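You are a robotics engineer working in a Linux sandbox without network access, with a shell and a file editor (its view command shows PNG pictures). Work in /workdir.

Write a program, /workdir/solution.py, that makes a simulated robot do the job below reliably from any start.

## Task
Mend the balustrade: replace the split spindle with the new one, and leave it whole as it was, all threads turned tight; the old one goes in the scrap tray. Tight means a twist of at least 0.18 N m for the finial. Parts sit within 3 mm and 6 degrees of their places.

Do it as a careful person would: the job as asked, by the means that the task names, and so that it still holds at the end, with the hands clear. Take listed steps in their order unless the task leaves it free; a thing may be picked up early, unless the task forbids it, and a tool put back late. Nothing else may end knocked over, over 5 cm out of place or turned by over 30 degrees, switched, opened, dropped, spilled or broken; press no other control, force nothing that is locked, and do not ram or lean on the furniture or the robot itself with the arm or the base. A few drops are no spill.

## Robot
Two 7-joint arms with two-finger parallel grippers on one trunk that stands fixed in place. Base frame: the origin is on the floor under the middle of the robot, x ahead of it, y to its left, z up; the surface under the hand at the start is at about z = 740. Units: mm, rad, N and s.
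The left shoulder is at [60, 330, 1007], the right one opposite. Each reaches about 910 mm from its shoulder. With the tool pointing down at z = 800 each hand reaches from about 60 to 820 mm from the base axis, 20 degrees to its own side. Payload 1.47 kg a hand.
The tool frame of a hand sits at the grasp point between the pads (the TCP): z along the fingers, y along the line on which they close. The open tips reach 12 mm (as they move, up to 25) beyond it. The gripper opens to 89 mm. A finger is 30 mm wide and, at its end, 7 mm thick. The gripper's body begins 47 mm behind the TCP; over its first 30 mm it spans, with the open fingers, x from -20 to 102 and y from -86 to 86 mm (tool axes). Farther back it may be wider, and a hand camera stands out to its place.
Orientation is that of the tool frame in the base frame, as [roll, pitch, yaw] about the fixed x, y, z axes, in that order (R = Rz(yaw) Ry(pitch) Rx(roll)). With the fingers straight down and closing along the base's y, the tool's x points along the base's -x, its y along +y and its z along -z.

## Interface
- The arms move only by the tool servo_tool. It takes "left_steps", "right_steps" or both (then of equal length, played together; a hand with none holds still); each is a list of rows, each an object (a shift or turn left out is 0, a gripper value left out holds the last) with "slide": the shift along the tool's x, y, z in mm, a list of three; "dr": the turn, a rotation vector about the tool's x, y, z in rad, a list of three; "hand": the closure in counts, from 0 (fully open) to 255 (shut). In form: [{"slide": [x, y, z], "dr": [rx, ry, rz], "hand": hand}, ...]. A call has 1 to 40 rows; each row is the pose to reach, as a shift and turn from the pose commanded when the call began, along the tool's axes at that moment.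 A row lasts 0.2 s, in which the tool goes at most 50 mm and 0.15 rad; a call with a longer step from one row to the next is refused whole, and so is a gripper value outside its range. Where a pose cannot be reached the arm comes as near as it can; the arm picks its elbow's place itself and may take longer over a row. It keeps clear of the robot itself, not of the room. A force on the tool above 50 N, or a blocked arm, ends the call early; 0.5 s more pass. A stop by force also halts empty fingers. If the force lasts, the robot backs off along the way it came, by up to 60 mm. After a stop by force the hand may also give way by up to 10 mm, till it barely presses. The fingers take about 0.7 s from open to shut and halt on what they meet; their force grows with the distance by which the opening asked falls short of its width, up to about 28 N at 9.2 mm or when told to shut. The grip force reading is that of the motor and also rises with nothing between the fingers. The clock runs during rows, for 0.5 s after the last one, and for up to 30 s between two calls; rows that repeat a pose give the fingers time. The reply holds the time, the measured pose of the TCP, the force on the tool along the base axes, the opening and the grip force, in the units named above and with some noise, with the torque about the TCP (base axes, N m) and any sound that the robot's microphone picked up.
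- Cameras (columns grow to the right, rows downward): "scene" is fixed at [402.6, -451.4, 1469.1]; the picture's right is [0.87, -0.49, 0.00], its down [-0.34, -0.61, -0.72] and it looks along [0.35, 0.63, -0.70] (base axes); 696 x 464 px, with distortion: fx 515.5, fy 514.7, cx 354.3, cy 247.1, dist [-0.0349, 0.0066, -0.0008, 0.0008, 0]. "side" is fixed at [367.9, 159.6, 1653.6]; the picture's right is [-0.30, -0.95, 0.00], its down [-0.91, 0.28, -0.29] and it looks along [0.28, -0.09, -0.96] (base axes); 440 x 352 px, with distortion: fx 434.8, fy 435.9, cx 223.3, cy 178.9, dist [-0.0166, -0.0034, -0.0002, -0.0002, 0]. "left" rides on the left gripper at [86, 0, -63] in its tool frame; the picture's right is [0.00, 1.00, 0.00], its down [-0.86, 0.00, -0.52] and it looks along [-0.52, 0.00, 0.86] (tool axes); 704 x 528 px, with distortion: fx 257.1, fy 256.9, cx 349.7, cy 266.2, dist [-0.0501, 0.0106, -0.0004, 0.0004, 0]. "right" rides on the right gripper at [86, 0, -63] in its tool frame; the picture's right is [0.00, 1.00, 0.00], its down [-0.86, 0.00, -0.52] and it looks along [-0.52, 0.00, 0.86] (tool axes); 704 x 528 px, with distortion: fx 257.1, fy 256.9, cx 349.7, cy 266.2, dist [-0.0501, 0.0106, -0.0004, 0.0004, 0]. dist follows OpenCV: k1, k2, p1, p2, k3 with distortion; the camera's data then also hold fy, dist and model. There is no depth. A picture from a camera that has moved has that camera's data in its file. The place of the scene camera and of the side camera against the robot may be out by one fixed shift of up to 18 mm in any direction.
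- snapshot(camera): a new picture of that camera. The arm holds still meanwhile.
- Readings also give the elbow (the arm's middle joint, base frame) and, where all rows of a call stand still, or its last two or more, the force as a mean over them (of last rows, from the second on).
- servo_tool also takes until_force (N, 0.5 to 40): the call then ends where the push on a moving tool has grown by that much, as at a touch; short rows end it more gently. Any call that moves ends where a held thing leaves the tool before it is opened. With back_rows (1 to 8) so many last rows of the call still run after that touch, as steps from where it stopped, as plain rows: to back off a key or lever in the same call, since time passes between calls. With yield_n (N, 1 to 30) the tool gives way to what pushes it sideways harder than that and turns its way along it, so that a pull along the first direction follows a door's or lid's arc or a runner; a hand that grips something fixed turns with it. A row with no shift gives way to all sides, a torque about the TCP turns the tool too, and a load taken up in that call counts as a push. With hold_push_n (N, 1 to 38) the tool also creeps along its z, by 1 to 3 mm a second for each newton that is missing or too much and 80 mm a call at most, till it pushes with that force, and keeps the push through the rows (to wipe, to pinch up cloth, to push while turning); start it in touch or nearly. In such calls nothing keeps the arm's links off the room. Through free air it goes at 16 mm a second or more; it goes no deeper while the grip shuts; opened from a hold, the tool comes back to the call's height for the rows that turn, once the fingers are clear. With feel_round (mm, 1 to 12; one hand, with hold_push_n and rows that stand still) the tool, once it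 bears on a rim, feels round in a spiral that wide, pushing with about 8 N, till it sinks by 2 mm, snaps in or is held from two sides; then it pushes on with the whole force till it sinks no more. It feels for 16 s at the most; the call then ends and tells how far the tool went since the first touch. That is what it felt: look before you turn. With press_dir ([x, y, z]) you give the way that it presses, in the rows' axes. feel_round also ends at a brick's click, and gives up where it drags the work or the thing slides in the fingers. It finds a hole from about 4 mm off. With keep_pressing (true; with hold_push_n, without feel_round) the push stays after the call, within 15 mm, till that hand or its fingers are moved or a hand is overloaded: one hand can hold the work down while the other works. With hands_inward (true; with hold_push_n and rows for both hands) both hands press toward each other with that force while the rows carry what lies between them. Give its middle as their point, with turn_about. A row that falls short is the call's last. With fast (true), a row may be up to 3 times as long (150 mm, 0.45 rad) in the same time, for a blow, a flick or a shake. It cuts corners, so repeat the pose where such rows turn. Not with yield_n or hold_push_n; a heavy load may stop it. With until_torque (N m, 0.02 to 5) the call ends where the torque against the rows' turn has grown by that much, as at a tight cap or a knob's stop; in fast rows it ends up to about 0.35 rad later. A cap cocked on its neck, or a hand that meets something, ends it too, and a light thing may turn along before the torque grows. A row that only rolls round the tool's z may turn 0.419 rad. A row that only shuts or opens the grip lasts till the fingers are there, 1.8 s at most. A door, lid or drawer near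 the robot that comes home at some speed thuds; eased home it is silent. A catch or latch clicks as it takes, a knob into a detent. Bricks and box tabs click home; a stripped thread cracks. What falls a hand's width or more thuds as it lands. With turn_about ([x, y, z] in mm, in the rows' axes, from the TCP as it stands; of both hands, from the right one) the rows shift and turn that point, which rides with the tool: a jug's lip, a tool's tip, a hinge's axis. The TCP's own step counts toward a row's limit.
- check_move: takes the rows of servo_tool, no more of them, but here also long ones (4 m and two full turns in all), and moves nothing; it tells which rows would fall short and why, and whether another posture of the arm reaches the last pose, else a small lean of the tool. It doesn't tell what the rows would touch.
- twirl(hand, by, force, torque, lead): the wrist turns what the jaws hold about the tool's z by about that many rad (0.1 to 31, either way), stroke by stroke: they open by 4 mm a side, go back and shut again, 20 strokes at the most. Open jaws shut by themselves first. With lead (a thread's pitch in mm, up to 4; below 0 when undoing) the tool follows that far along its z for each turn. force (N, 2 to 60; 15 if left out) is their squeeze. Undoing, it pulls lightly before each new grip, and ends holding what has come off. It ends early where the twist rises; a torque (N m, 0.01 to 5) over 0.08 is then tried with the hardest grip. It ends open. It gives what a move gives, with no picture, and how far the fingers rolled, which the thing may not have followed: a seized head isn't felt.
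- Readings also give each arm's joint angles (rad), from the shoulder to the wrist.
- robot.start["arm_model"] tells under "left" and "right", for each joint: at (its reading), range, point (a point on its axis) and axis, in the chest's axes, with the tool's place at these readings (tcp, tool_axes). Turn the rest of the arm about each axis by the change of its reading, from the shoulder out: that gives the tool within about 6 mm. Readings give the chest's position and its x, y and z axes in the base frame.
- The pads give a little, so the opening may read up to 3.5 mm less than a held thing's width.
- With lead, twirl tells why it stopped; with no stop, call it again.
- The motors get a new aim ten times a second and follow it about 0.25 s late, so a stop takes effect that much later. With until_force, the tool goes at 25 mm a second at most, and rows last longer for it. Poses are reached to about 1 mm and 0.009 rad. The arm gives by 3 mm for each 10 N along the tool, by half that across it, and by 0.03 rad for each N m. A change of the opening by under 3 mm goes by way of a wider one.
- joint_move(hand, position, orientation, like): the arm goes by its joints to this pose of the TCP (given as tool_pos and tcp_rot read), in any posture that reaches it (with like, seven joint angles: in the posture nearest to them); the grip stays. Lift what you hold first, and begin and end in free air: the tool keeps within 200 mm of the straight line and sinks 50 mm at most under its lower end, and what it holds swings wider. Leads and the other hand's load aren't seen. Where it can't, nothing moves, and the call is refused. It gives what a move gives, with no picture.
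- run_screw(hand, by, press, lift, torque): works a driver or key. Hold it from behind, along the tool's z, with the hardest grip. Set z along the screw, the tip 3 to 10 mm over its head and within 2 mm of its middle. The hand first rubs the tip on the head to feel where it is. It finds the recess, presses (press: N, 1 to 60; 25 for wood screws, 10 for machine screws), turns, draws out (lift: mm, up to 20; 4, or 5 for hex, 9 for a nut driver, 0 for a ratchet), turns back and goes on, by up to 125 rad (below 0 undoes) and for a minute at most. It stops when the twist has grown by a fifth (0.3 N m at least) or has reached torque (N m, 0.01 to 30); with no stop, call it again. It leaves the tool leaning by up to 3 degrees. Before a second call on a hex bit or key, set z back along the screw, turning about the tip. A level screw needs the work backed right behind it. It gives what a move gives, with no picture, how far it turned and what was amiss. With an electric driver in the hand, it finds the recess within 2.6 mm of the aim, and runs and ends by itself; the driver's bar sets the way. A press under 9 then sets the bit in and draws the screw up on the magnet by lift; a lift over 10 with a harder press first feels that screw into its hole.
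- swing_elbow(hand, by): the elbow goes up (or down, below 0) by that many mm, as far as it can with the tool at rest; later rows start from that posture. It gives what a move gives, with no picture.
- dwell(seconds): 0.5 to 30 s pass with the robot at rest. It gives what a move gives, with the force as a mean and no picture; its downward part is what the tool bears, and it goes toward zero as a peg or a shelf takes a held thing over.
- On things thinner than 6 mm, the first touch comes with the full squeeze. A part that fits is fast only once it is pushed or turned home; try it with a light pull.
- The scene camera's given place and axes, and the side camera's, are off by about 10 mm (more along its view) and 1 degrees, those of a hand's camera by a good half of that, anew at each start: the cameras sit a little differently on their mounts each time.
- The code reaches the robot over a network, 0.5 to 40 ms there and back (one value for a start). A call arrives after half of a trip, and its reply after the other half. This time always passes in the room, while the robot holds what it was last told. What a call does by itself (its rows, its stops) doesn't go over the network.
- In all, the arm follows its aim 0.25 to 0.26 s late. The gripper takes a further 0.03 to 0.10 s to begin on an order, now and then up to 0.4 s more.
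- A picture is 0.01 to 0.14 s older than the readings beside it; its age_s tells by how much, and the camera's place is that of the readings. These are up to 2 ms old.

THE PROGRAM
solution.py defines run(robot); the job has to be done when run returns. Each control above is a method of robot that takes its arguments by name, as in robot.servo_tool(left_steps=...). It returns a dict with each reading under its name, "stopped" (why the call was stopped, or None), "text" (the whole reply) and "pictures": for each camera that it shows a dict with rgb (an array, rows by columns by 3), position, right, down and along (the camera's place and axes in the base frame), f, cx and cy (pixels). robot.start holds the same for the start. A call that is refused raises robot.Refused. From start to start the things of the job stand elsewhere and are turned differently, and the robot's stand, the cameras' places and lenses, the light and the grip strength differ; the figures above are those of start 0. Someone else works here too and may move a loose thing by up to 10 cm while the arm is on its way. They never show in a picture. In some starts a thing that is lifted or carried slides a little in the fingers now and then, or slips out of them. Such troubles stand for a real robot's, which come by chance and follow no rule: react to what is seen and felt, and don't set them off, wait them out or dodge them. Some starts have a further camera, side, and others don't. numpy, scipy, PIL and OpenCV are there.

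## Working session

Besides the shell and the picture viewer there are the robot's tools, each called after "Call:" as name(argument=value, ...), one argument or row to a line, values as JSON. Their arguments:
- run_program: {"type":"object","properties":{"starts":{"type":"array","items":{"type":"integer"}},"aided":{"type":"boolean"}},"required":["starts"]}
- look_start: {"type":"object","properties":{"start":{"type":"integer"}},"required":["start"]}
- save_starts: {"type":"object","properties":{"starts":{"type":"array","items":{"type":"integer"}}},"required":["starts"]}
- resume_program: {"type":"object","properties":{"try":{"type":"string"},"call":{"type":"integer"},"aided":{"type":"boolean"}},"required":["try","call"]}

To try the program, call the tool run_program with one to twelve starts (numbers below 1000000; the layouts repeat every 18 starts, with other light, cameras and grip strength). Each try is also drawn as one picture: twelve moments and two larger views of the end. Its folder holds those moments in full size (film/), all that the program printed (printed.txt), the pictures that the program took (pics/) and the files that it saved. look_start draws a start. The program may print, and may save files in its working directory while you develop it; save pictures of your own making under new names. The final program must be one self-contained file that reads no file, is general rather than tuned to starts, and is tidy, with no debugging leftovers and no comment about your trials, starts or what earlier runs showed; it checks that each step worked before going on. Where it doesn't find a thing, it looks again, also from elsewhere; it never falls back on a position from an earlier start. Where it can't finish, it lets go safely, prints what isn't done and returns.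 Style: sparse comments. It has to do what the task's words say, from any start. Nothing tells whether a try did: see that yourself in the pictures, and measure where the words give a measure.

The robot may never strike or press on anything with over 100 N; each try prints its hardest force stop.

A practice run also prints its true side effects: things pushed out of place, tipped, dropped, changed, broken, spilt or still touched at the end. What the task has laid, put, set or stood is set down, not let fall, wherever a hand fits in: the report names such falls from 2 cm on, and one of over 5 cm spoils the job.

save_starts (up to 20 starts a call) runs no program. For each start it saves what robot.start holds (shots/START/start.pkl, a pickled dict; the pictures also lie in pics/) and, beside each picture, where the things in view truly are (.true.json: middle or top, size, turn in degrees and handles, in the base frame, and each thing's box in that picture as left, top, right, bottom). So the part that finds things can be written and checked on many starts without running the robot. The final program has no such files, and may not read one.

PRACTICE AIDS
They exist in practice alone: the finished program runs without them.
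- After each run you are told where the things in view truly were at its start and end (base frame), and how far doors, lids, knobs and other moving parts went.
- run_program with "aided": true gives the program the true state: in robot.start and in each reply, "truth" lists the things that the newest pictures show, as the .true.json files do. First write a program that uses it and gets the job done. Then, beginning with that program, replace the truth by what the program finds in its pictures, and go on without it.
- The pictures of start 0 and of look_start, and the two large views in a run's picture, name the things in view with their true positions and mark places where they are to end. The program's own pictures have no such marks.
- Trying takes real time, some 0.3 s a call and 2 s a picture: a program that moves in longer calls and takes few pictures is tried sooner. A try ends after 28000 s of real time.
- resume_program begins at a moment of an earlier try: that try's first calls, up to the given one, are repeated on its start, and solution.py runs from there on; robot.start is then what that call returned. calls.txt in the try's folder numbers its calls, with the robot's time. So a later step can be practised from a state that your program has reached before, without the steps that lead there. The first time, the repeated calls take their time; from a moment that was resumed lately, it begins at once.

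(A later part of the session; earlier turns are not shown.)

```bash
cd /workdir; cat src/50_planning.py src/60_bench.py
```

```text
# ---------------------------------------------------------------- room to move

CELL, MAP_LOW, MAP_HIGH = 2.0, np.array((60, -640)), np.array((1060, 640))
CLUTTER_LOW = 26.0
Grasp = namedtuple("Grasp", "cost arm hold pick place opening")


def disc(radius):
    return cv2.getStructuringElement(cv2.MORPH_ELLIPSE, (2 * round(radius / CELL) + 1,) * 2)


class Relief:
    """How high things stand above the table, cell by cell."""

    def __init__(self, table, things, clutter=0.0):
        heights = np.zeros(((MAP_HIGH - MAP_LOW) / CELL).astype(int), np.float32)
        pieces = [pose(piece) for shape, pose in things for piece in (TRAY_WALLS if shape is TRAY else shape).pieces]
        for points in sorted(pieces, key=lambda points: points[:, 2].max()):
            outline = cv2.convexHull(np.round(16 * (points[:, 1::-1] - MAP_LOW[::-1]) / CELL).astype(np.int32))
            cv2.fillConvexPoly(heights, outline, points[:, 2].max() - table, shift=4)
        self.table, self.widened = table, {0: np.maximum(heights, clutter)}

    @staticmethod
    def at(image, points):
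        cells = np.clip(np.round((points[..., :2] - MAP_LOW) / CELL).astype(int), 0, np.array(image.shape) - 1)
        return image[cells[..., 0], cells[..., 1]]

    def heights(self, margin=0):
        if margin not in self.widened:
            self.widened[margin] = cv2.dilate(self.widened[0], disc(margin))
        return self.widened[margin]

    def lift(self, points, margin):
        """How far the points must rise to clear all that is within `margin` to their sides."""
        return float((self.table + self.at(self.heights(margin), points) - points[:, 2]).max())

    def headroom(self, points):
        """How far the points must rise to travel safely."""
        return max(self.lift(points, 18) + 22, 0)

    def gap(self, points):
        gap = 0
        for margin in (2, 6, 12, 30):
            if self.lift(points, margin) > 0:
                break
            gap = margin
        return gap

    def room(self):
        return CELL * cv2.distanceTransform((self.heights() < 1).astype(np.uint8), cv2.DIST_L2, 5)


def clutter_heights(views, table, known, behind):
    """Whatever else hides the table. Wide patches, and those on which the views differ, rise steeply."""
    def patches(mask, fill, least):
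        mask = cv2.morphologyEx(mask.astype(np.uint8), cv2.MORPH_CLOSE, disc(fill))
        return cv2.morphologyEx(mask, cv2.MORPH_OPEN, disc(least))

    cells = grid(MAP_LOW, MAP_HIGH, CELL, table)
    bare = shown = 0.0
    for view in views:
        view.cover(known)
        value, seen = view.read(view.maps["table"], cells)
        bare, shown = bare + value * seen, shown + seen
    taken = patches((bare < 0.35 * shown) | ((shown == 0) & (Relief(table, known).heights(30) == 0)), 6, 4)
    solid = cv2.dilate(patches(bare < 0.1 * shown, 2, 10), disc(12))
    tall = patches(taken, 2, 60) | patches((bare < 0.93 * shown) & (solid == 0) & (cells[..., 0] > behind), 14, 44)
    return CLUTTER_LOW * taken + 2 * CELL * np.minimum(cv2.distanceTransform(tall, cv2.DIST_L2, 5), 60)


def route(arm, start, goal, relief, points):
    """The arm's way, raised until the tool's `points` clear everything; it ends above the goal."""
    path = [start] + arm.way(start, goal)
    needed = np.array([pose.p[2] + relief.headroom(pose(points)) for pose in path])
    along = np.cumsum([0] + [norm((b.p - a.p)[:2]) + 60 * norm(b.R - a.R) for a, b in zip(path, path[1:])])
    heights = (needed - np.maximum(np.abs(along[:, None] - along) - 12, 0)).max(1)
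    return [Pose(at_height(pose.p, z), pose.R) for pose, z in zip(path, heights)]


def holds(shape):
    """Ways to have a part between the pads, as (cost, its pose in the tool frame)."""
    tip = tip_reach(shape.width)
    if shape is RAIL:
        return [(0.0, Pose((tip - 4) * Z, DOWN @ turn(Z * angle))) for angle in (0, math.pi)]
    # Each way: cost, tilt from the fingers, place across and up the pads, shift along the part's axis.
    if shape is FINIAL:
        ways = ([(0, 0, 0, 14, 0), (0, 1.42, 0, 11, 0), (0.5, 1.0, -5, 8, 0), (0.5, 1.85, 5, 8, 0)]
                + [(0, tilt, -7, 8, 0) for tilt in (0.45, 0.55, 0.65)])
    else:
        across = ((1.15, -6, 4.5), (1.35, -3, 5), (math.pi / 2, 0, 6.5))
        ways = ([(0, 0, 0, 3, 0)] + [(0, tilt, 0, 11, 0) for tilt in (0.65, 0.8, 0.95)]
                + [(2, tilt, -9, 4, 0) for tilt in (0.68, 0.79, 0.9)]
                + [(0.2 + abs(along) / 20, *way, along) for way in across for along in (0, -31, 31)])
    return [(cost, Pose((side * aside, 0, tip - depth), turn(Y * side * tilt) @ DOWN) @ Pose(along * Z))
            for cost, tilt, aside, depth, along in ways for side in ((1, -1) if tilt else (1,))]


def symmetries(shape):
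    spins = [turn(Z * angle) for angle in np.arange(1 if shape is RAIL else 24) * math.pi / 12]
    return spins if shape in (RAIL, FINIAL) else spins + [DOWN @ spin for spin in spins]


def stances(arm, shape, hold, poses, relief, most_lean):
    """Tool poses that have the held part at one of the poses, as (cost, tool pose, gap to other things)."""
    points, found = hand_points(shape.width + 10), []
    for pose in poses:
        for spin in symmetries(shape):
            tool = Pose(pose.p, pose.R @ spin) @ hold.inv
            lean = math.acos(np.clip(-tool.R[2, 2], -1, 1))
            if lean > most_lean or abs(tool.R[2, 1]) > 0.13 or not arm.at_ease(tool):
                continue
            wound, stretch, gap = abs(arm.twist(tool) - math.pi), arm.stretch(tool), relief.gap(tool(points))
            if gap:
                inward = -tool.R[:, 2] @ unit((tool.p - arm.shoulder) * (1, 1, 0))
                found.append((lean ** 2 + 2 * max(inward, 0) + 0.04 * wound ** 2 + 3 / min(gap, 12)
                              + stretch + 10 * max(stretch - 0.92, 0), tool, gap))
    return sorted(found, key=lambda stance: stance[0])


def grasps(arm, shape, pose, goals, relief, most_lean):
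    """The ways in which an arm could take a part to one of the goals."""
    found = []
    for cost, hold in holds(shape):
        picks = stances(arm, shape, hold, [pose], relief, most_lean)[:4]
        places = stances(arm, shape, hold, goals, relief, most_lean)[:4] if picks else []
        found += [Grasp(cost + a + b, arm, hold, pick, place, shape.width + 8 + 1.1 * gap)
                  for a, pick, gap in picks for b, place, _ in places]
    return found


# ---------------------------------------------------------------- knowing where things are

class Part:
    """A loose thing: the `seats` in the balustrade that it may take, and its last `pose`, if still `known`."""

    def __init__(self, name, shape, seats=(), pose=None):
        self.name, self.shape, self.seats, self.pose = name, shape, seats, pose
        self.known = pose is not None
        self.missing = self.tight = False
        self.tries, self.tried = 0, []

    @property
    def upright(self):
        return abs(self.pose.R[2, 2]) > 0.9

    @property
    def seat(self):
        """The seat that it is in, or just above."""
        for seat in self.seats if self.known and self.upright else ():
            offset = self.pose.p - seat.p
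            if norm(offset[:2]) < 6 and -5 < offset[2] < 26:
                return seat
        return None

    @property
    def proud(self):
        """How far it is short of home in its seat."""
        return self.pose(self.shape.spine)[:, 2].max() - self.seat(self.shape.spine)[:, 2].max()


class Bench:
    """The two arms and what they have seen."""

    def __init__(self, robot):
        self.arms = [Arm(robot, "right"), Arm(robot, "left")]
        self.busy = self.frame = self.lead = None
        self.table, self.clutter, self.parts = TABLE_ABOUT, 0.0, []

    def things(self, *but):
        return [(FRAME, self.frame)] + [(p.shape, p.pose) for p in self.parts if p.known and p not in but]

    def relief(self, *but):
        return Relief(self.table, self.things(*but), self.clutter)

    def nearest_arm(self, p):
        return min(self.arms, key=lambda arm: norm(p - arm.shoulder))

    def engage(self, arm):
        """Give one arm the work to itself."""
        if self.busy is not arm:
            self.withdraw()
        self.busy = arm

    def travel(self, arm, goal):
        """Bring the hand above the goal."""
        self.engage(arm)
        if not arm.follow(route(arm, arm.pose, goal, self.relief(), arm.bulk())):
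            raise Trouble(f"the {arm.side} arm was held up on its way")

    def hover(self, arm, goal):
        self.travel(arm, goal)
        arm.settle(Pose(at_height(goal.p, arm.pose.p[2]), goal.R), 1.5)

    def withdraw(self):
        if self.busy:
            self.travel(self.busy, self.busy.rest)
            self.busy.unwind()
            self.busy = None

    def lookouts(self, arm):
        """Tool poses that show the balustrade and the table round it from all sides."""
        return [arm.nearest(self.frame((along * arm.sign, before, 230)), twist) for along, before, twist in
                ((110, 120, 1.9), (110, 60, 0.7), (140, 30, 3.3), (120, 70, 4.9))]

    def survey(self):
        """Find the balustrade, and from it the true places of the hand cameras."""
        for arm in self.arms:
            arm.open(0)
            arm.unwind()
        for ahead in (50, 130, -30):
            views = []
            for arm in self.arms:
                arm.camera = None
                arm.follow([arm.rest.shifted(ahead * X)])
                arm.roll_to(4.9)
                views.append(arm.look())
                arm.unwind()
            self.frame = find_balustrade(views)
            if self.frame is not None and self.close_in(views):
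                return views
        raise Stuck("the balustrade was not found")

    def close_in(self, views):
        for arm in sorted(self.arms, key=lambda arm: -norm(self.frame.p - arm.shoulder)):
            for stand in self.lookouts(arm):
                self.frame, _ = fit(views, BALUSTRADE, self.frame, free((15, 15, 1), (0, 0, 0.03)),
                                    (16, 10, 6, 3), True)
                self.travel(arm, stand)
                views.append(arm.look())
        self.frame, share = fit(views, BALUSTRADE, self.frame, free((9, 9, 1), (0, 0, 0.02)), (16, 8, 4, 2), True)
        if share < 0.55 or min(filling(views, FINIAL, seat)[0] for seat in self.seats(POST_X, FINIAL_Z)) < 0.6:
            self.withdraw()
            return False
        self.table = self.feel_rail(self.busy) - RAIL_Z - 6.5
        self.frame, _ = fit(views, BALUSTRADE, Pose(at_height(self.frame.p, self.table), self.frame.R),
                            free((5, 5, 0), (0, 0, 0.01)), (8, 4, 2, 2), True)
        return True

    def feel_rail(self, arm):
        """The height of the rail's top, by a light touch with the shut fingers."""
        self.travel(arm, arm.posed(self.frame((82 * arm.sign, 0, RAIL_Z + 55)), math.pi))
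        if arm.rise(self.frame.p[2] + RAIL_Z + 15 - arm.pose.p[2], 1.5, until_force=3):
            raise Stuck("the rail was not felt where it was seen")
        top = arm.pose.p[2] - tip_reach(arm.opening)
        arm.rise(70)
        return top

    def seats(self, along, height):
        return [self.frame @ Pose((x, 0, height)) for x in along]

    def take_stock(self, views):
        holes, posts, top = self.seats(HOLE_X, SPINDLE_Z), self.seats(POST_X, FINIAL_Z), self.seats([0], RAIL_Z)
        self.rail = Part("rail", RAIL, top, top[0])
        self.finials = [Part("finial", FINIAL, [post], post) for post in posts]
        self.parts = [self.rail] + self.finials
        for view in views:
            view.cover(self.things()[1:])
        bad = min(holes, key=lambda hole: filling(views, SPINDLE, hole)[0])
        if filling(views, SPINDLE, bad)[0] > 0.6:
            raise Stuck("no spindle looks split")
        self.split, self.tray = Part("split spindle", SPLIT, holes, bad), Part("scrap tray", TRAY)
        spare = Part("new spindle", SPINDLE, holes)
        self.spindles = [Part("spindle", SPINDLE, holes, hole) for hole in holes if hole is not bad] + [spare]
        self.parts += self.spindles + [self.split, self.tray]
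        for part in (spare, self.tray):
            found = best_match(self.single_out(part, views), part.shape, self.likely_poses(part, views))
            part.pose, part.known = found.pose, found.score > 0
        self.round_up()
        self.clutter = clutter_heights(views, self.table, self.things(), self.frame.p[0])
        self.lead = self.nearest_arm(spare.pose.p)

    def single_out(self, part, views):
        """Blank the other things out of the pictures."""
        loads = [(arm.held.shape, arm.pose @ arm.hold) for arm in self.arms if arm.held not in (None, part)]
        for view in views:
            view.cover(self.things(part, self.tray) + loads)
        return views

    def likely_poses(self, part, views):
        spots = grid((140, -520), (960, 520), 4 if part.shape.width < 28 else 7, self.table).reshape(-1, 3)
        height = Relief.at(self.relief(part).heights(), spots)
        spots[:, 2] += np.where(height <= TRAY_FLOOR + 1, height, 0)
        return self.free_seats(part) + guesses(views, part.shape, spots[height < 45], 10)

    def free_seats(self, part):
        return [seat for seat in part.seats if all(other is part or other.seat is not seat for other in self.parts)]

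    def shows(self, part, views, least=IN_VIEW):
        """Whether the part's last place has its colour; None if too little of that place is in view."""
        fill, visible = filling(self.single_out(part, views), part.shape, part.pose)
        return bool(fill > FILLED) if visible > least else None

    def track(self, part, view):
        """Refit a part at its place; True if it is there. It stays known if the picture cannot tell."""
        shown = self.shows(part, [view])
        if shown is None:
            return False
        score, pose = best_match([view], part.shape, [part.pose], part.seats)
        if score and apart(part.shape, pose, part.pose) < 9:
            part.pose = pose
            return True
        part.known = shown and not score
        return False

    def search(self, part, views):
        """Seek a part anywhere. The match has a score only if pictures from two sides agree on it."""
        shape = part.shape
        self.single_out(part, views)
        glimpse = best_match(views[-1:], shape, self.likely_poses(part, views[-1:]), part.seats)
        best = Match(0.0, glimpse.pose) if glimpse.score > 1.25 else NO_MATCH
        leads = [([best.pose], False), ([best.pose], shape is not TRAY)] if best.pose else []
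        if len(views) > 2 and shape is not TRAY:
            clouds = sorted(lumps(views, shape, self.table), key=lambda cloud: norm(cloud.mean(0) - views[-1].tool.p))
            leads += [(attitudes(shape, cloud), True) for cloud in clouds[:4]]
        for poses, loose in leads:
            witnesses = [view for view in views if filling([view], shape, poses[0])[1] > IN_VIEW][-3:]
            eyes = [unit(view.pose.p - poses[0].p) for view in witnesses]
            if any(norm(eye - eyes[-1]) > 0.3 for eye in eyes):
                found = best_match(witnesses, shape, poses, part.seats, loose)
                if found.score > best.score + 0.04:
                    best = Match(found.score, trued(shape, found.pose))
        return best

    def look(self, arm, *but):
        """A picture; things that it shows to have left their places are no longer known."""
        view = arm.look()
        for part in self.parts:
            if part.known and part not in but and not (part is self.split and part.seat):
                part.known = self.shows(part, [view], 0.5) is not False
        return view

    def vantage(self, arm, part, pose, eyes):
        """The nearby place for the hand that shows the part at a pose best, from another side than the `eyes`."""
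        relief, points, view = self.relief(), arm.bulk(), copy.copy(arm.view)

        def worth(stand):
            view.tool = stand
            visible = filling(self.single_out(part, [view]), part.shape, pose)[1]
            new = min(norm(unit(view.pose.p - pose.p) - unit(eye - pose.p)) for eye in eyes)
            effort = norm(stand.p - arm.pose.p) / 2000 + abs(arm.twist(stand) - arm.twist(arm.pose)) / 40
            return min(visible, 0.9) + 2 * min(new, 0.35) - effort

        stands = [arm.nearest(pose.p + (x, y, 80 + 0.3 * part.shape.length), twist)
                  for x in (0, -80) for y in (-80, 0, 80) for twist in (1.8, math.pi, 4.5)]
        return max((stand.shifted(relief.headroom(stand(points)) * Z) for stand in stands), key=worth)

    def find(self, part):
        """Look for a part where it should be and, if it is not there, from higher up and from all round."""
        arm = self.busy or self.arms[0]
        above = at_height(upright(arm.pose).p, self.table + 210)
        stands = [(arm, arm.nearest(above, twist)) for twist in (math.pi, 1.2, 5.0)]
        for other in sorted(self.arms, key=lambda other: other is not arm):
            beyond = other.nearest(self.frame((200 * other.sign, 0, 230)), 2.2)
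            stands += [(other, stand) for stand in self.lookouts(other) + [beyond, other.rest]]
        views, chased = [], []
        for _ in range(36):
            views.append(self.look(arm, part))
            if part.known and self.track(part, views[-1]):
                return
            score, pose = NO_MATCH if part.known and len(views) < 3 else self.search(part, views[-6:])
            if part.known and not score:
                pose = part.pose
            # The more close looks a place has had, the less good a fit is asked for.
            looks = sum(norm(pose.p - p) < 50 for p in chased) if pose else 0
            if score > 1.75 - 0.12 * looks or (part.known and looks > 2 and self.shows(part, views)):
                part.pose, part.known, part.missing = pose, True, False
                return
            part.known &= len(views) < 4
            if pose and looks < 4:
                chased.append(pose.p)
                if not arm.held and norm((pose.p - arm.shoulder)[:2]) > 640:
                    arm = self.nearest_arm(pose.p)
                stand = self.vantage(arm, part, pose, [view.pose.p for view in views[-3:]])
            elif stands:
                arm, stand = stands.pop(0)
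            else:
                break
            self.travel(arm, stand)
        part.missing = True
        raise Trouble(f"the {part.name} was not found")

    def round_up(self):
        """Find whatever has gone astray; True if anything had."""
        astray = False
        for part in self.parts * 2:
            if not part.known and not part.missing and all(arm.held is not part for arm in self.arms):
                self.find(part)
                astray = True
        return astray
```

```bash
cd /workdir; cat src/70_job.py
```

```text
# ---------------------------------------------------------------- the job

STROKE = 4.0
TIGHT = 0.26
Step = namedtuple("Step", "action part")


class Job(Bench):
    def free_spot(self, part, rest, near, arms):
        """A pose on bare table close to `near`, with room round it and well within the arms' reach."""
        spots = grid((280, -260), (600, 260), 10, self.table).reshape(-1, 3)
        room = Relief.at(self.relief(part).room(), spots[:, None] + rest(part.shape.spine)).min(1)
        cost = np.linalg.norm((spots - near)[:, :2], axis=1) + 0.15 * np.maximum(90 - room, 0) ** 2
        for arm in arms:
            cost += 3 * np.maximum(np.linalg.norm((spots - arm.shoulder)[:, :2], axis=1) - 580, 0)
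        return rest.shifted(spots[cost.argmin()])

    def most_lean(self, arm, part):
        """Only the side where the spare was laid out is known to have room for a leaning arm."""
        return 1.0 if arm is self.lead else float(np.clip(0.2 * (part.tries - 1), 0.2, 0.7))

    def plan(self, part, goals, leans):
        """The easiest grasp that is within reach; those like one that has failed come later."""
        def effort(grasp):
            return grasp.cost + sum(norm(grasp.pick.p - pick.p) < 10 and norm(grasp.pick.R - pick.R) < 0.4
                                    for pick in part.tried)

        relief = self.relief(part)
        leans = leans or {arm: self.most_lean(arm, part) for arm in self.arms}
        options = [grasp for arm in leans for grasp in grasps(arm, part.shape, part.pose, goals, relief, leans[arm])]
        for grasp in sorted(options, key=effort)[:25]:
            arm, points = grasp.arm, np.vstack([hand_points(grasp.opening), grasp.hold(part.shape.corners)])
            self.engage(arm)
            if arm.reaches(route(arm, arm.pose, grasp.pick, relief, points) + [grasp.pick],
                           route(arm, grasp.pick, grasp.place, relief, points) + [grasp.place]):
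                return grasp
        return None

    def fetch(self, part, goals, leans=None):
        """Pick a part up so that it can go to one of `goals()`. Returns the grasp, or None if there is none."""
        for _ in range(6):
            planned = part.pose
            grasp = self.plan(part, goals(), leans)
            if grasp is None:
                return None
            arm = grasp.arm
            arm.open(grasp.opening)
            self.travel(arm, grasp.pick)
            if part.seat and part.proud < 2:
                break
            self.track(part, self.look(arm, part))
            if not self.round_up() and np.abs(part.pose(part.shape.spine) - planned(part.shape.spine)).max() < 8:
                break
        else:
            raise Trouble(f"the {part.name} does not stay put")
        pick = part.pose @ planned.inv @ grasp.pick
        part.tried.append(pick)
        arm.settle(Pose(at_height(pick.p, arm.pose.p[2]), pick.R), 1.5)
        arm.follow([pick.shifted(3 * Z)], 5, until_force=5)
        if arm.pose.p[2] > pick.p[2] + 6:
            raise Trouble(f"the fingers met something above the {part.name}")
        arm.settle(pick, 0.8)
        self.grip(arm, part, grasp.hold)
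        if not arm.rise(26 if part is self.rail else 14, 3, until_force=12):
            arm.follow([pick], 3, until_force=5)
            arm.open(part.shape.width + 10)
            raise Trouble(f"the {part.name} does not come free")
        return grasp

    @staticmethod
    def grip(arm, part, hold):
        arm.shut()
        part.known = False
        if not -7 < arm.opening - part.shape.width < 4:
            raise Trouble(f"the fingers missed the {part.name}")
        arm.held, arm.hold = part, hold

    def check_hold(self, arm):
        """See how the part lies in the fingers now; it may have slid."""
        view, axes = self.look(arm, self.tray), arm.pose.R.T
        self.single_out(arm.held, [view])
        freedom = np.vstack([free((2, 0.3, 2), (0.01, 0.05, 0.01)) @ np.kron(np.eye(2), axes), free((0, 0, 5))])
        pose, share = fit([view], arm.held.shape, arm.pose @ arm.hold, freedom, (20, 12, 8, 5, 3, 2, 2))
        if share > 0.4:
            arm.hold = arm.pose.inv @ pose
        return view

    def lower(self, arm, goal, gap, force):
        """Line the held part up `gap` above the goal and lower it till it bears; how far it stays short."""
        place = goal @ arm.hold.inv
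        arm.settle(Pose(at_height(place.p, max(arm.pose.p[2], place.p[2] + gap)), place.R), 2.0)
        if arm.follow([place.shifted(gap * Z)], 5, until_force=force):
            arm.settle(place.shifted(gap * Z))
            arm.rise(-gap - 8, 1.5, until_force=force)
        return arm.pose.p[2] - place.p[2]

    def insert(self, arm, goal, gap):
        """Put the held part in or on its seat, coming from open table and feeling for it if need be."""
        along, across, _ = self.frame.R.T @ ((arm.pose @ arm.hold).p - goal.p)
        if abs(along) > 80:
            self.travel(arm, goal.shifted(math.copysign(90, across) * self.frame.R[:, 1]) @ arm.hold.inv)
        for _ in range(3):
            self.travel(arm, goal @ arm.hold.inv)
            self.check_hold(arm)
            short = self.lower(arm, goal, gap, 5)
            if 3 < short < gap:
                short -= arm.pose.p[2]
                arm.servo([{}] * 3, hold_push_n=8, feel_round=4, press_dir=(-arm.pose.R[2]).tolist())
                short += arm.pose.p[2]
            if -5 < short < 3:
                return
            arm.rise(gap, 5)
        raise Trouble(f"the {arm.held.name} does not go home")

    def let_go(self, arm, pose):
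        """Open, back off upward and see that the part is where it was put."""
        part = arm.held
        part.pose, part.known, part.tries, part.tried = pose, True, 0, []
        arm.open(arm.opening + 11)
        arm.rise(self.relief().headroom(arm.pose(arm.bulk())) + 10, 10)
        self.find(part)

    def set_down(self, arm, spot):
        part = arm.held
        for _ in range(4):
            self.travel(arm, spot @ arm.hold.inv)
            self.check_hold(arm)
            if not self.round_up():
                if self.lower(arm, spot, 12, 3) < 11:
                    return self.let_go(arm, spot)
                arm.rise(30)
                self.clutter = Relief(self.table, [(part.shape, spot)], self.clutter).heights()
            spot = self.free_spot(part, spot.shifted(-at_height(spot.p, self.table)), spot.p, [arm])
        raise Trouble(f"the {part.name} could not be set down")

    def park(self, part):
        """Move a part to bare table, where it is easier to take: a finial upright, the rail square."""
        near = part.pose.p if part is self.rail else self.frame((0, 200, 0)) * (1, 0, 1)
        if part is self.rail:
            rests = [Pose(R=turn(Z * wrap(heading(self.frame.R[:, 0]) - heading(part.pose.R[:, 0]), math.pi))
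                          @ turn(Z * heading(part.pose.R[:, 0]))) @ RAIL.rests[0]]
        else:
            rests = [Pose(R=turn(Z * heading(self.lead.shoulder - near))) @ part.shape.rests[part.shape is FINIAL]]
            if part.shape is FINIAL:
                rests.insert(0, FINIAL.rests[0])
        for rest in rests:
            arms = [self.nearest_arm(self.frame.p)] if part is self.rail else self.arms
            grasp = self.fetch(part, lambda: [self.free_spot(part, rest, near, arms).shifted(Z)])
            if grasp:
                return self.set_down(grasp.arm, (grasp.place @ grasp.hold).shifted(-Z))
        return self.drag(part)

    def drag(self, part):
        """Press on a part that cannot be gripped and draw it toward open table."""
        relief, points = self.relief(part), hand_points(0)
        room, spine, options = relief.room(), part.pose(part.shape.spine), []
        top = Relief(self.table, [(part.shape, part.pose)]).heights(8)
        axis = part.pose.R[:, 0 if part is self.rail else 2]
        for arm, way, back, ahead in itertools.product(self.arms, ring(1, 0), (0, math.pi), (-9, -4, 1, 5, 9, 12)):
            p = at_height(part.pose.p + ahead * way, self.table + Relief.at(top, part.pose.p) + tip_reach(0))
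            start = Pose(p, tool_axes(heading(way) + back))
            end = start.shifted(2.2 * (15 - ahead) * way)
            if not part.seat and arm.at_ease(start) and relief.gap(start(points)) and relief.gap(end(points)):
                gain = Relief.at(room, spine + (15 - ahead) * way)
                worth = gain.min() + gain.mean() - 15 * abs(way @ axis) - 0.3 * ahead - 5 * arm.stretch(start)
                options.append((worth, arm, start, end))
        if not options:
            raise Trouble(f"there is no way to take hold of the {part.name}")
        _, arm, start, end = max(options, key=lambda option: option[0])
        arm.open(0)
        self.hover(arm, start)
        if arm.follow([start.shifted(8 * Z)], 5, until_force=4):
            arm.settle(start.shifted(8 * Z), 1.0)
            arm.rise(-14, 1.5, until_force=2)
        arm.follow([arm.pose.shifted(end.p - start.p)], 3, hold_push_n=3)
        arm.rise(40)
        part.known = False

    def scrap(self, part):
        def goals():
            return [self.tray.pose @ Pose(R=turn(Z * yaw)) @ lying(TRAY_FLOOR + 20, rise)
                    for yaw in (0, -0.25, 0.25, -0.5, 0.5) for rise in (0, -0.15, 0.15)]

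        grasp = self.fetch(part, goals)
        if grasp is None:
            return self.park(part)
        arm, place = grasp.arm, grasp.place
        for _ in range(4):
            self.travel(arm, place)
            before = self.tray.pose
            self.track(self.tray, self.check_hold(arm))
            self.round_up()
            options = stances(arm, SPLIT, grasp.hold, goals(), self.relief(), self.most_lean(arm, part))
            if not options:
                break
            if apart(TRAY, self.tray.pose, before) < 6 and norm((arm.pose.p - place.p)[:2]) < 15:
                goal = place @ grasp.hold
                if self.lower(arm, goal.shifted(-8 * Z), 14, 2.5) > 14:
                    break
                lie = Pose(at_height(goal.p, self.table), turn(Z * heading(goal.R[:, 2]))) @ lying(TRAY_FLOOR + 9)
                self.let_go(arm, lie)
                return self.find(self.tray)
            place = options[0][1]
        raise Trouble("the split spindle could not be laid in the tray")

    def replace(self, part):
        """Put a spindle, the rail or a finial in a free seat of its kind."""
        seat, leans = min(self.free_seats(part), key=lambda seat: norm(seat.p - part.pose.p)), None
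        if part is self.rail and seat.R[:, 0] @ part.pose.R[:, 0] < 0:
            seat = seat @ Pose(R=turn(Z * math.pi))
        if part.shape is FINIAL:
            seat, leans = seat.shifted(THREAD_LENGTH * Z), {self.nearest_arm(seat.p): 0.05}
        grasp = self.fetch(part, lambda: [seat], leans)
        if grasp is None:
            return self.park(part)
        self.insert(grasp.arm, grasp.place @ grasp.hold, {RAIL: 29, FINIAL: 11, SPINDLE: 14}[part.shape])
        if part.shape is not FINIAL:
            return self.let_go(grasp.arm, seat)
        grasp.arm.held, part.pose, part.known = None, seat, True
        grasp.arm.roll(self.stroke_left(grasp.arm, 1), hold_push_n=4, until_torque=TIGHT)
        return self.tighten(part)

    @staticmethod
    def stroke_left(arm, way):
        return STROKE / 2 + way * arm.sign * (arm.twist(arm.pose) - math.pi)

    def fresh_grip(self, finial, way):
        """Take the finial on its post with a whole stroke ahead; `way` is 1 to screw on, -1 to undo."""
        arm = self.nearest_arm(finial.pose.p)
        start = arm.posed(finial.seat.p + 13 * Z, math.pi + way * arm.sign * STROKE / 2)
        if norm(arm.pose.p - start.p) > 25:
            arm.open(FINIAL.width + 22)
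            self.hover(arm, start)
            if not arm.follow([start], 5, until_force=6):
                raise Trouble("the fingers met something above the finial")
        else:
            arm.open(FINIAL.width + 11)
            arm.roll_to(arm.twist(start))
        arm.settle(start, 0.9)
        arm.shut()
        if abs(arm.opening - FINIAL.width) > 5:
            finial.known = False
            raise Trouble("the fingers missed the finial")
        return arm

    def unscrew(self, finial):
        thread = 2 * math.pi * THREAD_LENGTH / THREAD_PITCH
        for turned in np.arange(STROKE, 1.6 * thread, STROKE):
            arm = self.fresh_grip(finial, -1)
            arm.roll(-STROKE, -STROKE * THREAD_PITCH / (2 * math.pi))
            hold = Pose((arm.pose.p[2] - finial.seat.p[2] - THREAD_LENGTH) * Z, DOWN)
            if turned > thread and arm.rise(8, 1, until_force=6):
                break
        else:
            raise Trouble("the finial does not come off")
        near = finial.seat(-0.15 * self.frame.inv(finial.seat.p) * X + 110 * Y)
        arm.held, arm.hold, finial.known, finial.tight = finial, hold, False, False
        spot = self.free_spot(finial, FINIAL.rests[0], near, [arm])
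        self.set_down(arm, Pose(spot.p, arm.posed(spot.p, math.pi).R @ DOWN))

    def tighten(self, finial):
        """Screw the finial down, the last of the way in small turns, till the wrist feels it tight."""
        arm, turned, felt = self.fresh_grip(finial, 1), 0.0, []
        while not (len(felt) > 1 and min(felt[-2:]) > TIGHT or len(felt) > 11 and np.median(felt[-9:]) > 0.2):
            if turned > 3 * math.pi * THREAD_LENGTH / THREAD_PITCH or len(felt) > 60:
                raise Trouble("the finial does not get tight")
            if self.stroke_left(arm, 1) < 0.2:
                self.fresh_grip(finial, 1)
            left = self.stroke_left(arm, 1)
            if felt:
                arm.roll(0.06)
            elif turned < STROKE:
                arm.roll(left, step=0.2, hold_push_n=4, until_torque=0.15)
            else:
                arm.roll(left, left * THREAD_PITCH / (2 * math.pi), 0.2, until_torque=0.15)
            turned += max(left - self.stroke_left(arm, 1), 0.05)
            if felt or arm.stopped or arm.torque > 0.1:
                felt.append(arm.torque)
            if len(felt) > 3 and np.mean(felt[-4:]) < 0.04:
                felt = []
        arm.open(FINIAL.width + 16)
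        arm.rise(60)
        finial.pose = finial.seat
        self.find(finial)
        if not finial.seat or finial.proud > 2.5:
            raise Trouble("the finial is tight but not down on the rail")
        finial.tight = True

    def scrapped(self):
        inside = np.abs(self.tray.pose.inv(self.split.pose(SPLIT.spine)))
        return self.split.known and bool((inside < (60, 40, 22)).all())

    def next_step(self):
        """What is to be done next and to which part, from where the parts are now."""
        loose = [spindle for spindle in self.spindles if not spindle.seat or spindle.proud > 3]
        if self.split.known and not self.split.seat and not self.scrapped():
            return Step(self.scrap, self.split)
        if self.rail.seat and (loose or self.rail.proud > 3):
            fitted = [finial for finial in self.finials if finial.seat]
            if fitted:
                return Step(self.unscrew, fitted[-1])
            return Step(self.park if loose else self.replace, self.rail)
        if self.split.seat:
            return Step(self.scrap, self.split)
        if loose or not self.rail.seat:
            return Step(self.replace, (loose + [self.rail])[0])
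        for finial in sorted(self.finials[::-1], key=lambda finial: finial.missing):
            if not (finial.seat and finial.tight):
                return Step(self.tighten if finial.seat else self.replace, finial)
        return None if self.scrapped() else Step(self.scrap, self.split)

    def recover(self):
        """Empty the hand and get it clear."""
        arm = self.busy
        if arm and arm.held:
            self.put_back(arm)
        elif arm:
            arm.open(arm.opening + 12)
            self.travel(arm, arm.pose)
            self.look(arm)

    def put_back(self, arm):
        part = arm.held
        options = stances(arm, part.shape, arm.hold, [part.pose.shifted(12 * Z)], self.relief(), 1.2)
        if not options:
            raise Stuck(f"there is nowhere to put the {part.name}")
        self.insert(arm, (options[0][1] @ arm.hold).shifted(-12 * Z), 29)
        self.let_go(arm, part.pose)

    def inspect(self):
        """Look the work over from both ends; True if nothing is left to do."""
        for arm in sorted(self.arms, key=lambda arm: arm is not self.busy):
            self.travel(arm, self.lookouts(arm)[0])
            self.look(arm)
            if arm is self.nearest_arm(self.tray.pose.p):
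                self.find(self.tray)
                self.find(self.split)
        self.round_up()
        self.withdraw()
        return self.next_step() is None

    def attempt(self, action, part):
        part.tries += 5 if part.missing else 1
        if part.tries > 10:
            raise Stuck(f"the {part.name} could not be {'found' if part.missing else 'handled'}")
        return self.find(part) if part.missing else action(part)

    def mend(self):
        self.take_stock(self.survey())
        upset = False
        for _ in range(60):
            try:
                if upset:
                    self.recover()
                    upset = False
                self.round_up()
                step = self.next_step()
                if step:
                    self.attempt(*step)
                elif self.inspect():
                    return
            except Trouble as trouble:
                print(f"Trying again: {trouble}.")
                upset = True
        raise Stuck("too many steps failed")

    def undone(self):
        if self.lead is None:
            return ["the whole job"]
        done = {"split spindle in the tray": self.scrapped(),
                "five sound spindles in place": all(spindle.seat for spindle in self.spindles),
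                "rail on": self.rail.seat and self.rail.proud < 3,
                "both finials on and tightened": all(finial.seat and finial.tight for finial in self.finials)}
        return [item for item in done if not done[item]]

    def stand_down(self):
        """Lower any load till it bears, let go and take the hand away."""
        arm = self.busy
        if arm and arm.held:
            arm.rise(self.table - arm.pose.p[2], 3, until_force=3)
        if arm:
            arm.open(arm.opening + 12)
        self.withdraw()


def run(robot):
    job = Job(robot)
    failures = (Stuck, Trouble, robot.Refused)
    try:
        job.mend()
        print("Done: the balustrade is whole, both finials are tight and the split spindle is in the tray.")
    except failures as reason:
        for step in (job.recover, job.stand_down, job.withdraw):
            with contextlib.suppress(*failures):
                step()
        print(f"Stopped: {reason}. Not done: {'; '.join(job.undone()) or 'the last check'}.")
```

```bash
cd /workdir; cat dev/instr.py dev/harness.py dev/m1.py dev/mk.sh dev/lg.sh; cat dev/pic.py dev/lib.py dev/data.py
```

```text
def instrument(rec):
    import functools
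    def truth_err(name, pose):
        name = {'rail': 'top rail', 'new spindle': 'spindle'}.get(name, name)
        ts = [t for t in rec.truth or [] if t['name'] == name]
        if not ts or pose is None: return ''
        t = min(ts, key=lambda t: norm(np.array(t.get('centre', t.get('top'))) - pose.p))
        return 'ERR %s true yaw %s tilt %s' % (pose.p - t.get('centre', t.get('top')), t['yaw'], t.get('tilt'))
    def wrap_(cls, name, after=None, before=None):
        f = getattr(cls, name) if cls else globals()[name]
        def inner(*a, **k):
            if before: rec.note(before(*a))
            t = time.process_time(); r = f(*a, **k)
            if after: rec.note(after(r, *a), '(%.1fs)' % (time.process_time() - t))
            return r
        setattr(cls, name, inner) if cls else globals().__setitem__(name, inner)
    rec.fits = []
    real_fit = fit
    def inner(*a, **k):
        r = real_fit(*a, **k); rec.fits.append(round(100 * r[1])); return r
    globals()['fit'] = inner
    def shares():
        s, rec.fits = rec.fits, []; return s[:2] + sorted(s[2:])[::-1][:2]
    for n in ('unscrew', 'park', 'scrap', 'replace', 'tighten', 'find', 'drag'):
        if hasattr(Job, n): wrap_(Job, n, before=lambda s, p, *a, n=n: 'STEP %s %s' % (n, p.name))
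    wrap_(Job, 'close_in', lambda r, s, v: 'FRAME %s %s %s %s' % (r, fmt(s.frame), shares(), [a.camera.mount.p for a in s.arms]))
    wrap_(Job, 'track', lambda r, s, p, v: 'TRACK %s %s %s %s %s' % (p.name, 'OK' if r else 'unsure' if p.known else 'gone', fmt(p.pose), shares(), truth_err(p.name, p.pose)))
    wrap_(Job, 'search', lambda r, s, p, v: 'SEARCH %s %.2f %s %s %s' % (p.name, r.score, fmt(r.pose), shares()[2:], truth_err(p.name, r.pose)))
    wrap_(Job, 'take_stock', lambda r, s, v: 'STOCK %s %s %s' % (fmt(s.spindles[-1].pose), fmt(s.tray.pose), shares()))
    wrap_(Job, 'check_hold', lambda r, s, a, *x: 'HOLD %s %s %s %s' % (a.held.name, fmt(a.hold), shares(), truth_err(a.held.name, a.pose @ a.hold)))
    wrap_(Job, 'lower', lambda r, *a: 'SHORT %.1f' % r)
    wrap_(Job, 'plan', lambda g, *a: 'GRASP ' + ('None' if g is None else '%s hold %s pick %s tw %.1f place %s tw %.1f open %.0f' % (g.arm.side, g.hold.p, fmt(g.pick), g.arm.twist(g.pick), fmt(g.place), g.arm.twist(g.place), g.opening)))
    if 'meddle' in globals(): meddle(rec, wrap_)


# ================= practice harness (not part of the final file)
import pickle, time, traceback, builtins, sys
np.set_printoptions(precision=1, suppress=True, linewidth=200)
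class Rec:
    def __init__(s, robot):
        s.r, s.start, s.Refused, s.calls = robot, robot.start, robot.Refused, []
        s.log = open('log.txt', 'w', buffering=1); s.pics = 0; s.t = 0; s.truth = None
    def note(s, *a): builtins.print(*a, file=s.log)
    def __getattr__(s, name):
        def call(**kw):
            f, st = sys._getframe(1), []
            while f and len(st) < 9: st.append(f.f_code.co_name); f = f.f_back
            st = [n for n in st if n not in ('servo', 'run', 'real_run', '<module>', '<listcomp>', '<genexpr>', 'inner', 'mend', 'main', '_run_code', '_run_module_as_main')][:4]
            try: rep = getattr(s.r, name)(**kw)
            except s.Refused as e:
                s.calls.append((name, kw, str(e))); s.note('#%d' % len(s.calls), name, '<'.join(st), 'REFUSED', e); raise
            keep = dict(rep); keep['text'] = '\n'.join(l for l in rep['text'].split('\n') if not l.startswith(('truth', 'left_', 'right_', 'chest', 'time', 'left joints', 'right joints', 'head pan')))
            keep['pictures'] = {k: {**p, 'rgb': cv2.imencode('.png', np.asarray(p['rgb']))[1]} for k, p in rep.get('pictures', {}).items()}
            s.calls.append((name, kw, keep)); s.truth = rep.get('truth', s.truth)
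            side = kw.get('hand') or kw.get('camera') or ('left' if 'left_steps' in kw else 'right')
            o = {k: v for k, v in kw.items() if k in ('until_force', 'until_torque', 'hold_push_n', 'feel_round')}
            if side + '_tool_pos' in rep:
                s.t = rep['time']
                s.note('#%d' % len(s.calls), '%.0fs' % s.t, side[0], '<'.join(st), o or '', np.array(rep[side + '_tool_pos']), 'f', np.array(rep[side + '_force']), 'tz', rep[side + '_ft_torque'][2], 'w', rep[side + '_gripper_width'], 'q', np.array(rep[side + '_joint angles'])[[2, 4, 5, 6]], 'ey %.0f' % rep[side + '_elbow'][1], keep['text'][:110].replace('\n', '|'))
            else: s.note('#%d' % len(s.calls), name, side[0], '<'.join(st), keep['text'][:160] if name != 'snapshot' else '')
            return rep
        return call
def fmt(p): return 'None' if p is None else '%s ax%s yaw %.0f' % (p.p, (p.R[:, 2] * 100).round().astype(int), math.degrees(heading(p.R[:, 0])))
real_run = run
def run(robot):
    global print, REC
    REC = rec = Rec(robot); said = []
    def print(*a):
        said.append(a[0])
        if 'DROP' not in a[0] and said.count(a[0]) < 3: builtins.print('%.0fs' % rec.t, 'Done' if a[0].startswith('Done') else a[0].replace('Trying again: ', ''))
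        rec.note('PRINT', *a)
    try:
        if 'instrument' in globals(): instrument(rec)
        real_run(rec)
    except Exception:
        rec.note(traceback.format_exc()); builtins.print(traceback.format_exc()[-300:])
    finally:
        if type(robot).__name__ != 'Fake':
            pickle.dump(({k: v for k, v in robot.start.items() if k != 'pictures'}, rec.calls), open('calls.pkl', 'wb'))

def meddle(rec, wrap_):
    rng = np.random.default_rng(int(abs(rec.start['left_tool_pos'][0] * 1000 + rec.start['right_tool_pos'][1] * 10)) + SEED)
    real, count = Bench.travel, {}
    def travel(self, arm, goal):
        part = arm.held
        if part and count.get(id(part), 0) < 2 and sum(count.values()) < MOST and rng.random() < CHANCE:
            path = route(arm, arm.pose, goal, self.relief(), arm.bulk())
            off = np.array([np.linalg.norm(np.maximum(np.abs(self.frame.inv((p @ arm.hold).p))[:2] - (190, 0), 0)) for p in path])
            fair = np.flatnonzero(off > NEAR)
            if len(fair):
                k = fair[off[fair].argmin()] if rng.random() < 0.6 else rng.choice(fair)
                count[id(part)] = count.get(id(part), 0) + 1
                arm.follow(path[:k + 1]); rec.note('DROP', part.name, fmt(arm.pose @ arm.hold))
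                arm.open(arm.opening + 14)
                raise Lost('DROP ' + part.name)
        return real(self, arm, goal)
    Bench.travel = travel
SEED, CHANCE, MOST, NEAR = 0, 0.55, 6, 36
#!/bin/sh
# mk.sh [extra files]: practice build with logging
cd /workdir && cat src/*.py "$@" dev/instr.py dev/harness.py > solution.py && python3 -c "import solution" && wc -l src/*.py | tail -1
#!/bin/sh
# lg.sh run pattern before after [nth]
f=/workdir/runs/$1/log.txt
n=$(grep -n -- "$2" $f | sed -n "${5:-1}p" | cut -d: -f1)
sed -n "$((n-$3>1?n-$3:1)),$((n+$4))p" $f | sed -E "s/ q \[[^]]*\]//; s/ ey -?[0-9]+//; s/\{'until_force': ([0-9.]+)\}/uf\1/; s/ +/ /g; s/\[ /[/g; s/ \([0-9.]+s\)$//" | cut -c1-${W:-190}
# pic.py cols scale run:n[:x0,y0,x1,y1] ...
import sys; sys.path.insert(0,'/workdir/dev')
from data import *
ims=[];lab=[];cache={}
for a in sys.argv[3:]:
    run,n,*c=a.split(':')
    if run not in cache: cache[run]=calls(run)[1]
    r=cache[run][int(n)-1][2]; im=cv2.imdecode(list(r['pictures'].values())[0]['rgb'],1)
    if c: c=list(map(int,c[0].split(','))); im=im[c[1]:c[3],c[0]:c[2]]
    ims.append(im); lab.append(run+':'+n)
sheet(ims,int(sys.argv[1]),sc=float(sys.argv[2]),labels=lab)
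import glob
for _f in sorted(glob.glob('/workdir/src/*.py')):
    exec(compile(open(_f).read(),_f,'exec'))
from data import *
np.set_printoptions(precision=2,suppress=True,linewidth=200)
def given(l):
    p=l['pic']; R=Rotation.from_matrix(np.c_[p['right'],p['down'],p['along']]).as_matrix()
    return Pose(l['p'],l['R']).inv@Pose(p['position'],R)
def mkviews(L):
    cams={}
    for l in L:
        if l['side'] not in cams: cams[l['side']]=Camera(given(l))
    def mk(l):
        return View(l['pic'],cams[l['side']],Pose(l['p'],l['R']),l['w'])
    return cams,mk
def draw(v,items,sc=1,reach=None):
    im=np.clip(v.rgb*130,0,255).astype(np.uint8)
    e=cv2.morphologyEx(v.hidden,cv2.MORPH_GRADIENT,np.ones((2,2),np.uint8)); im[e>0]=(0,0,255)
    im=cv2.resize(im,None,fx=sc,fy=sc,interpolation=cv2.INTER_CUBIC)
    for sh,po in items:
        for uv in (v.contour(sh,po)[1],v.rims(sh,po)[1]):
            for u in (uv+0.5)*sc-0.5: cv2.circle(im,tuple(np.round(u).astype(int)),0 if sc<2 else 1,(0,255,0),-1)
    return im
CS={1:(660,90),3:(660,190),4:(610,140),17:(610,140),10:(660,140)}
def frame_of(run): return Pose((*CS.get(int(run.split('start')[1])%18,(610,90)),740),turn(Z*math.pi/2))
def surveyed(run,n=10):
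    L=shots(run); cams,mk=mkviews(L); vs=[mk(l) for l in L[:n]]; F=frame_of(run)
    fit(vs,BALUSTRADE,F,free((.01,.01,.01)),(25,18,12,8,5,3,2),True)
    return L,mk,vs,F
def true_pose(t):
    "lying or standing round part / rail from a truth entry"
    c=np.array(t['centre'],float); a=math.radians(t['yaw'])
    if t['name']=='top rail': return Pose(c+(0,0,.5),turn(Z*a))
    if t.get('tilt',0)<45: return Pose(c)
    return Pose(c,turn(Z*(a+math.pi/2))@turn(Y*math.pi/2))
SH={'spindle':SPINDLE,'split spindle':SPLIT,'finial':FINIAL,'top rail':RAIL}
def loglines(run): return open(f'/workdir/runs/{run}/log.txt').read().split('\n')
def after(run,L,pat,nth=0):
    lines=loglines(run); i=[i for i,l in enumerate(lines) if l.startswith(pat)][nth]
    n=next(int(l.split()[0][1:]) for l in lines[i:] if l.startswith('#'))
    return [l for l in L if l['i']>n]
def truths(ls):
    T=[]
    for l in ls[::-1]:
        for t in l['truth'] or []:
            if t['name'] in SH and not any(o['name']==t['name'] and (norm(np.subtract(o['centre'],t['centre']))<15 or t['name'] in('top rail','split spindle')) for o in T): T.append(t)
    return T
import pickle,cv2,numpy as np
def load(run):
    L=pickle.load(open(f'/workdir/runs/{run}/views.pkl','rb'))
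    for l in L:
        if l['pic']['rgb'].ndim<3: l['pic']['rgb']=cv2.imdecode(l['pic']['rgb'],1)
    return L
def sheet(ims,cols,out='/workdir/v/a.png',sc=1,labels=None,gamma=0.7):
    o=[]
    for k,im in enumerate(ims):
        if im.ndim==2: im=cv2.cvtColor(np.clip(im*255,0,255).astype(np.uint8),cv2.COLOR_GRAY2RGB)
        else: im=(255*(im/255.)**gamma).astype(np.uint8)
        im=cv2.resize(im,None,fx=sc,fy=sc,interpolation=cv2.INTER_CUBIC if sc>1 else cv2.INTER_AREA)
        if labels: cv2.putText(im,str(labels[k]),(3,14),0,0.5,(255,255,0),1)
        o.append(im)
    h=max(i.shape[0] for i in o);w=max(i.shape[1] for i in o)
    M=np.zeros((-(-len(o)//cols)*h,cols*w,3),np.uint8)
    for k,i in enumerate(o): M[k//cols*h:k//cols*h+i.shape[0],k%cols*w:k%cols*w+i.shape[1]]=i
    cv2.imwrite(out,M[...,::-1])
def calls(run):
    st,C=pickle.load(open(f'/workdir/runs/{run}/calls.pkl','rb')); return st,C
def shots(run):
    from scipy.spatial.transform import Rotation
    last,C=calls(run); L=[]
    for i,(n,kw,r) in enumerate(C):
        if isinstance(r,str): continue
        if 'left_tool_pos' in r: last=r
        if n=='snapshot' and kw['camera'] in ('left','right'):
            k=kw['camera']; p=r['pictures'][k]
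            L.append(dict(i=i+1,side=k,pic={**p,'rgb':cv2.imdecode(p['rgb'],1)},p=last[k+'_tool_pos'],R=Rotation.from_euler('xyz',last[k+'_tcp_rot']).as_matrix(),w=max(0,last[k+'_gripper_width']),truth=r.get('truth')))
    return L
```

```bash
cd /workdir; for s in 6 10 11 14; do echo == $s; grep -E "STEP|DROP|PRINT" runs/017_start$s/log.txt | cut -c1-140 | head -40; done
```

```text
== 6
STEP unscrew finial
STEP find finial
STEP unscrew finial
STEP find finial
STEP park rail
DROP rail [563.1  87.8 891.5] ax[  0   0 100] yaw 91
PRINT Trying again: DROP rail.
STEP find rail
STEP scrap split spindle
DROP split spindle [570.6  34.8 829.3] ax[23  0 97] yaw 0
PRINT Trying again: DROP split spindle.
STEP find split spindle
STEP scrap split spindle
DROP split spindle [ 633.1 -128.8  863.1] ax[-97 -15  21] yaw -171
PRINT Trying again: DROP split spindle.
STEP find split spindle
STEP scrap split spindle
STEP find split spindle
STEP find scrap tray
STEP replace new spindle
DROP new spindle [556.   33.8 830.8] ax[  0  -1 100] yaw -135
PRINT Trying again: DROP new spindle.
STEP find new spindle
STEP find spindle
STEP replace spindle
STEP park spindle
STEP drag spindle
STEP find spindle
STEP replace spindle
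STEP park spindle
STEP drag spindle
STEP find spindle
STEP replace spindle
STEP park spindle
STEP drag spindle
STEP find spindle
STEP replace spindle
STEP park spindle
STEP find spindle
STEP replace spindle
== 10
STEP unscrew finial
DROP finial [621.2 290.6 905.3] ax[  0   0 100] yaw -130
PRINT Trying again: DROP finial.
STEP find finial
STEP unscrew finial
STEP find finial
STEP park rail
DROP rail [617.9 162.8 891.4] ax[  0  -1 100] yaw 91
PRINT Trying again: DROP rail.
STEP find rail
STEP scrap split spindle
DROP split spindle [619.7  85.1 827.5] ax[23  0 97] yaw 0
PRINT Trying again: DROP split spindle.
STEP find split spindle
STEP scrap split spindle
STEP find split spindle
STEP find scrap tray
STEP replace new spindle
DROP new spindle [453.6  85.8 801.5] ax[61  0 79] yaw 180
PRINT Trying again: DROP new spindle.
STEP find new spindle
STEP replace new spindle
STEP find new spindle
STEP replace rail
DROP rail [618.5 152.3 892.7] ax[  0   0 100] yaw 91
PRINT Trying again: DROP rail.
STEP find rail
STEP replace rail
STEP find rail
STEP replace finial
STEP park finial
STEP drag finial
STEP find finial
STEP replace finial
STEP park finial
STEP drag finial
STEP find finial
STEP replace finial
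STEP park finial
STEP find finial
== 11
STEP unscrew finial
DROP finial [521.  240.6 836.1] ax[  0  -1 100] yaw -164
PRINT Trying again: DROP finial.
STEP find finial
STEP unscrew finial
STEP find finial
STEP park rail
DROP rail [559.2  89.7 888.3] ax[  0   1 100] yaw 91
PRINT Trying again: DROP rail.
STEP find rail
STEP scrap split spindle
STEP find split spindle
STEP find scrap tray
STEP replace new spindle
DROP new spindle [ 558.3 -119.   844.2] ax[  0   0 100] yaw -150
PRINT Trying again: DROP new spindle.
STEP find new spindle
STEP replace new spindle
STEP find new spindle
STEP replace rail
STEP park rail
STEP drag rail
STEP find rail
STEP replace rail
PRINT Trying again: the fingers met something above the rail.
STEP replace rail
DROP rail [564.9  91.3 895.5] ax[  6   5 100] yaw 88
PRINT Trying again: DROP rail.
STEP find rail
STEP find finial
STEP replace rail
STEP park rail
STEP drag rail
STEP find rail
STEP replace rail
STEP park rail
STEP drag rail
STEP find rail
STEP replace rail
STEP park rail
== 14
STEP unscrew finial
STEP find finial
STEP unscrew finial
DROP finial [566.  -79.4 902. ] ax[  1   0 100] yaw -101
PRINT Trying again: DROP finial.
STEP find finial
STEP park rail
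STEP find rail
STEP scrap split spindle
DROP split spindle [571.4  35.9 826.3] ax[22  0 97] yaw -0
PRINT Trying again: DROP split spindle.
STEP find split spindle
STEP scrap split spindle
DROP split spindle [567.9  21.3 798.9] ax[-94  -8 -32] yaw 4
PRINT Trying again: DROP split spindle.
STEP find split spindle
STEP scrap split spindle
STEP find split spindle
STEP find scrap tray
STEP replace new spindle
DROP new spindle [532.3 -17.1 808.7] ax[  0   0 100] yaw -142
PRINT Trying again: DROP new spindle.
STEP find new spindle
STEP replace new spindle
STEP find new spindle
STEP replace rail
DROP rail [551.7  88.9 887.8] ax[  0   0 100] yaw 92
PRINT Trying again: DROP rail.
STEP find rail
STEP replace rail
STEP find rail
STEP find rail
STEP find rail
STEP find rail
STEP find rail
STEP find rail
PRINT Trying again: the rail does not stay put.
STEP replace rail
STEP find rail
STEP find rail
```

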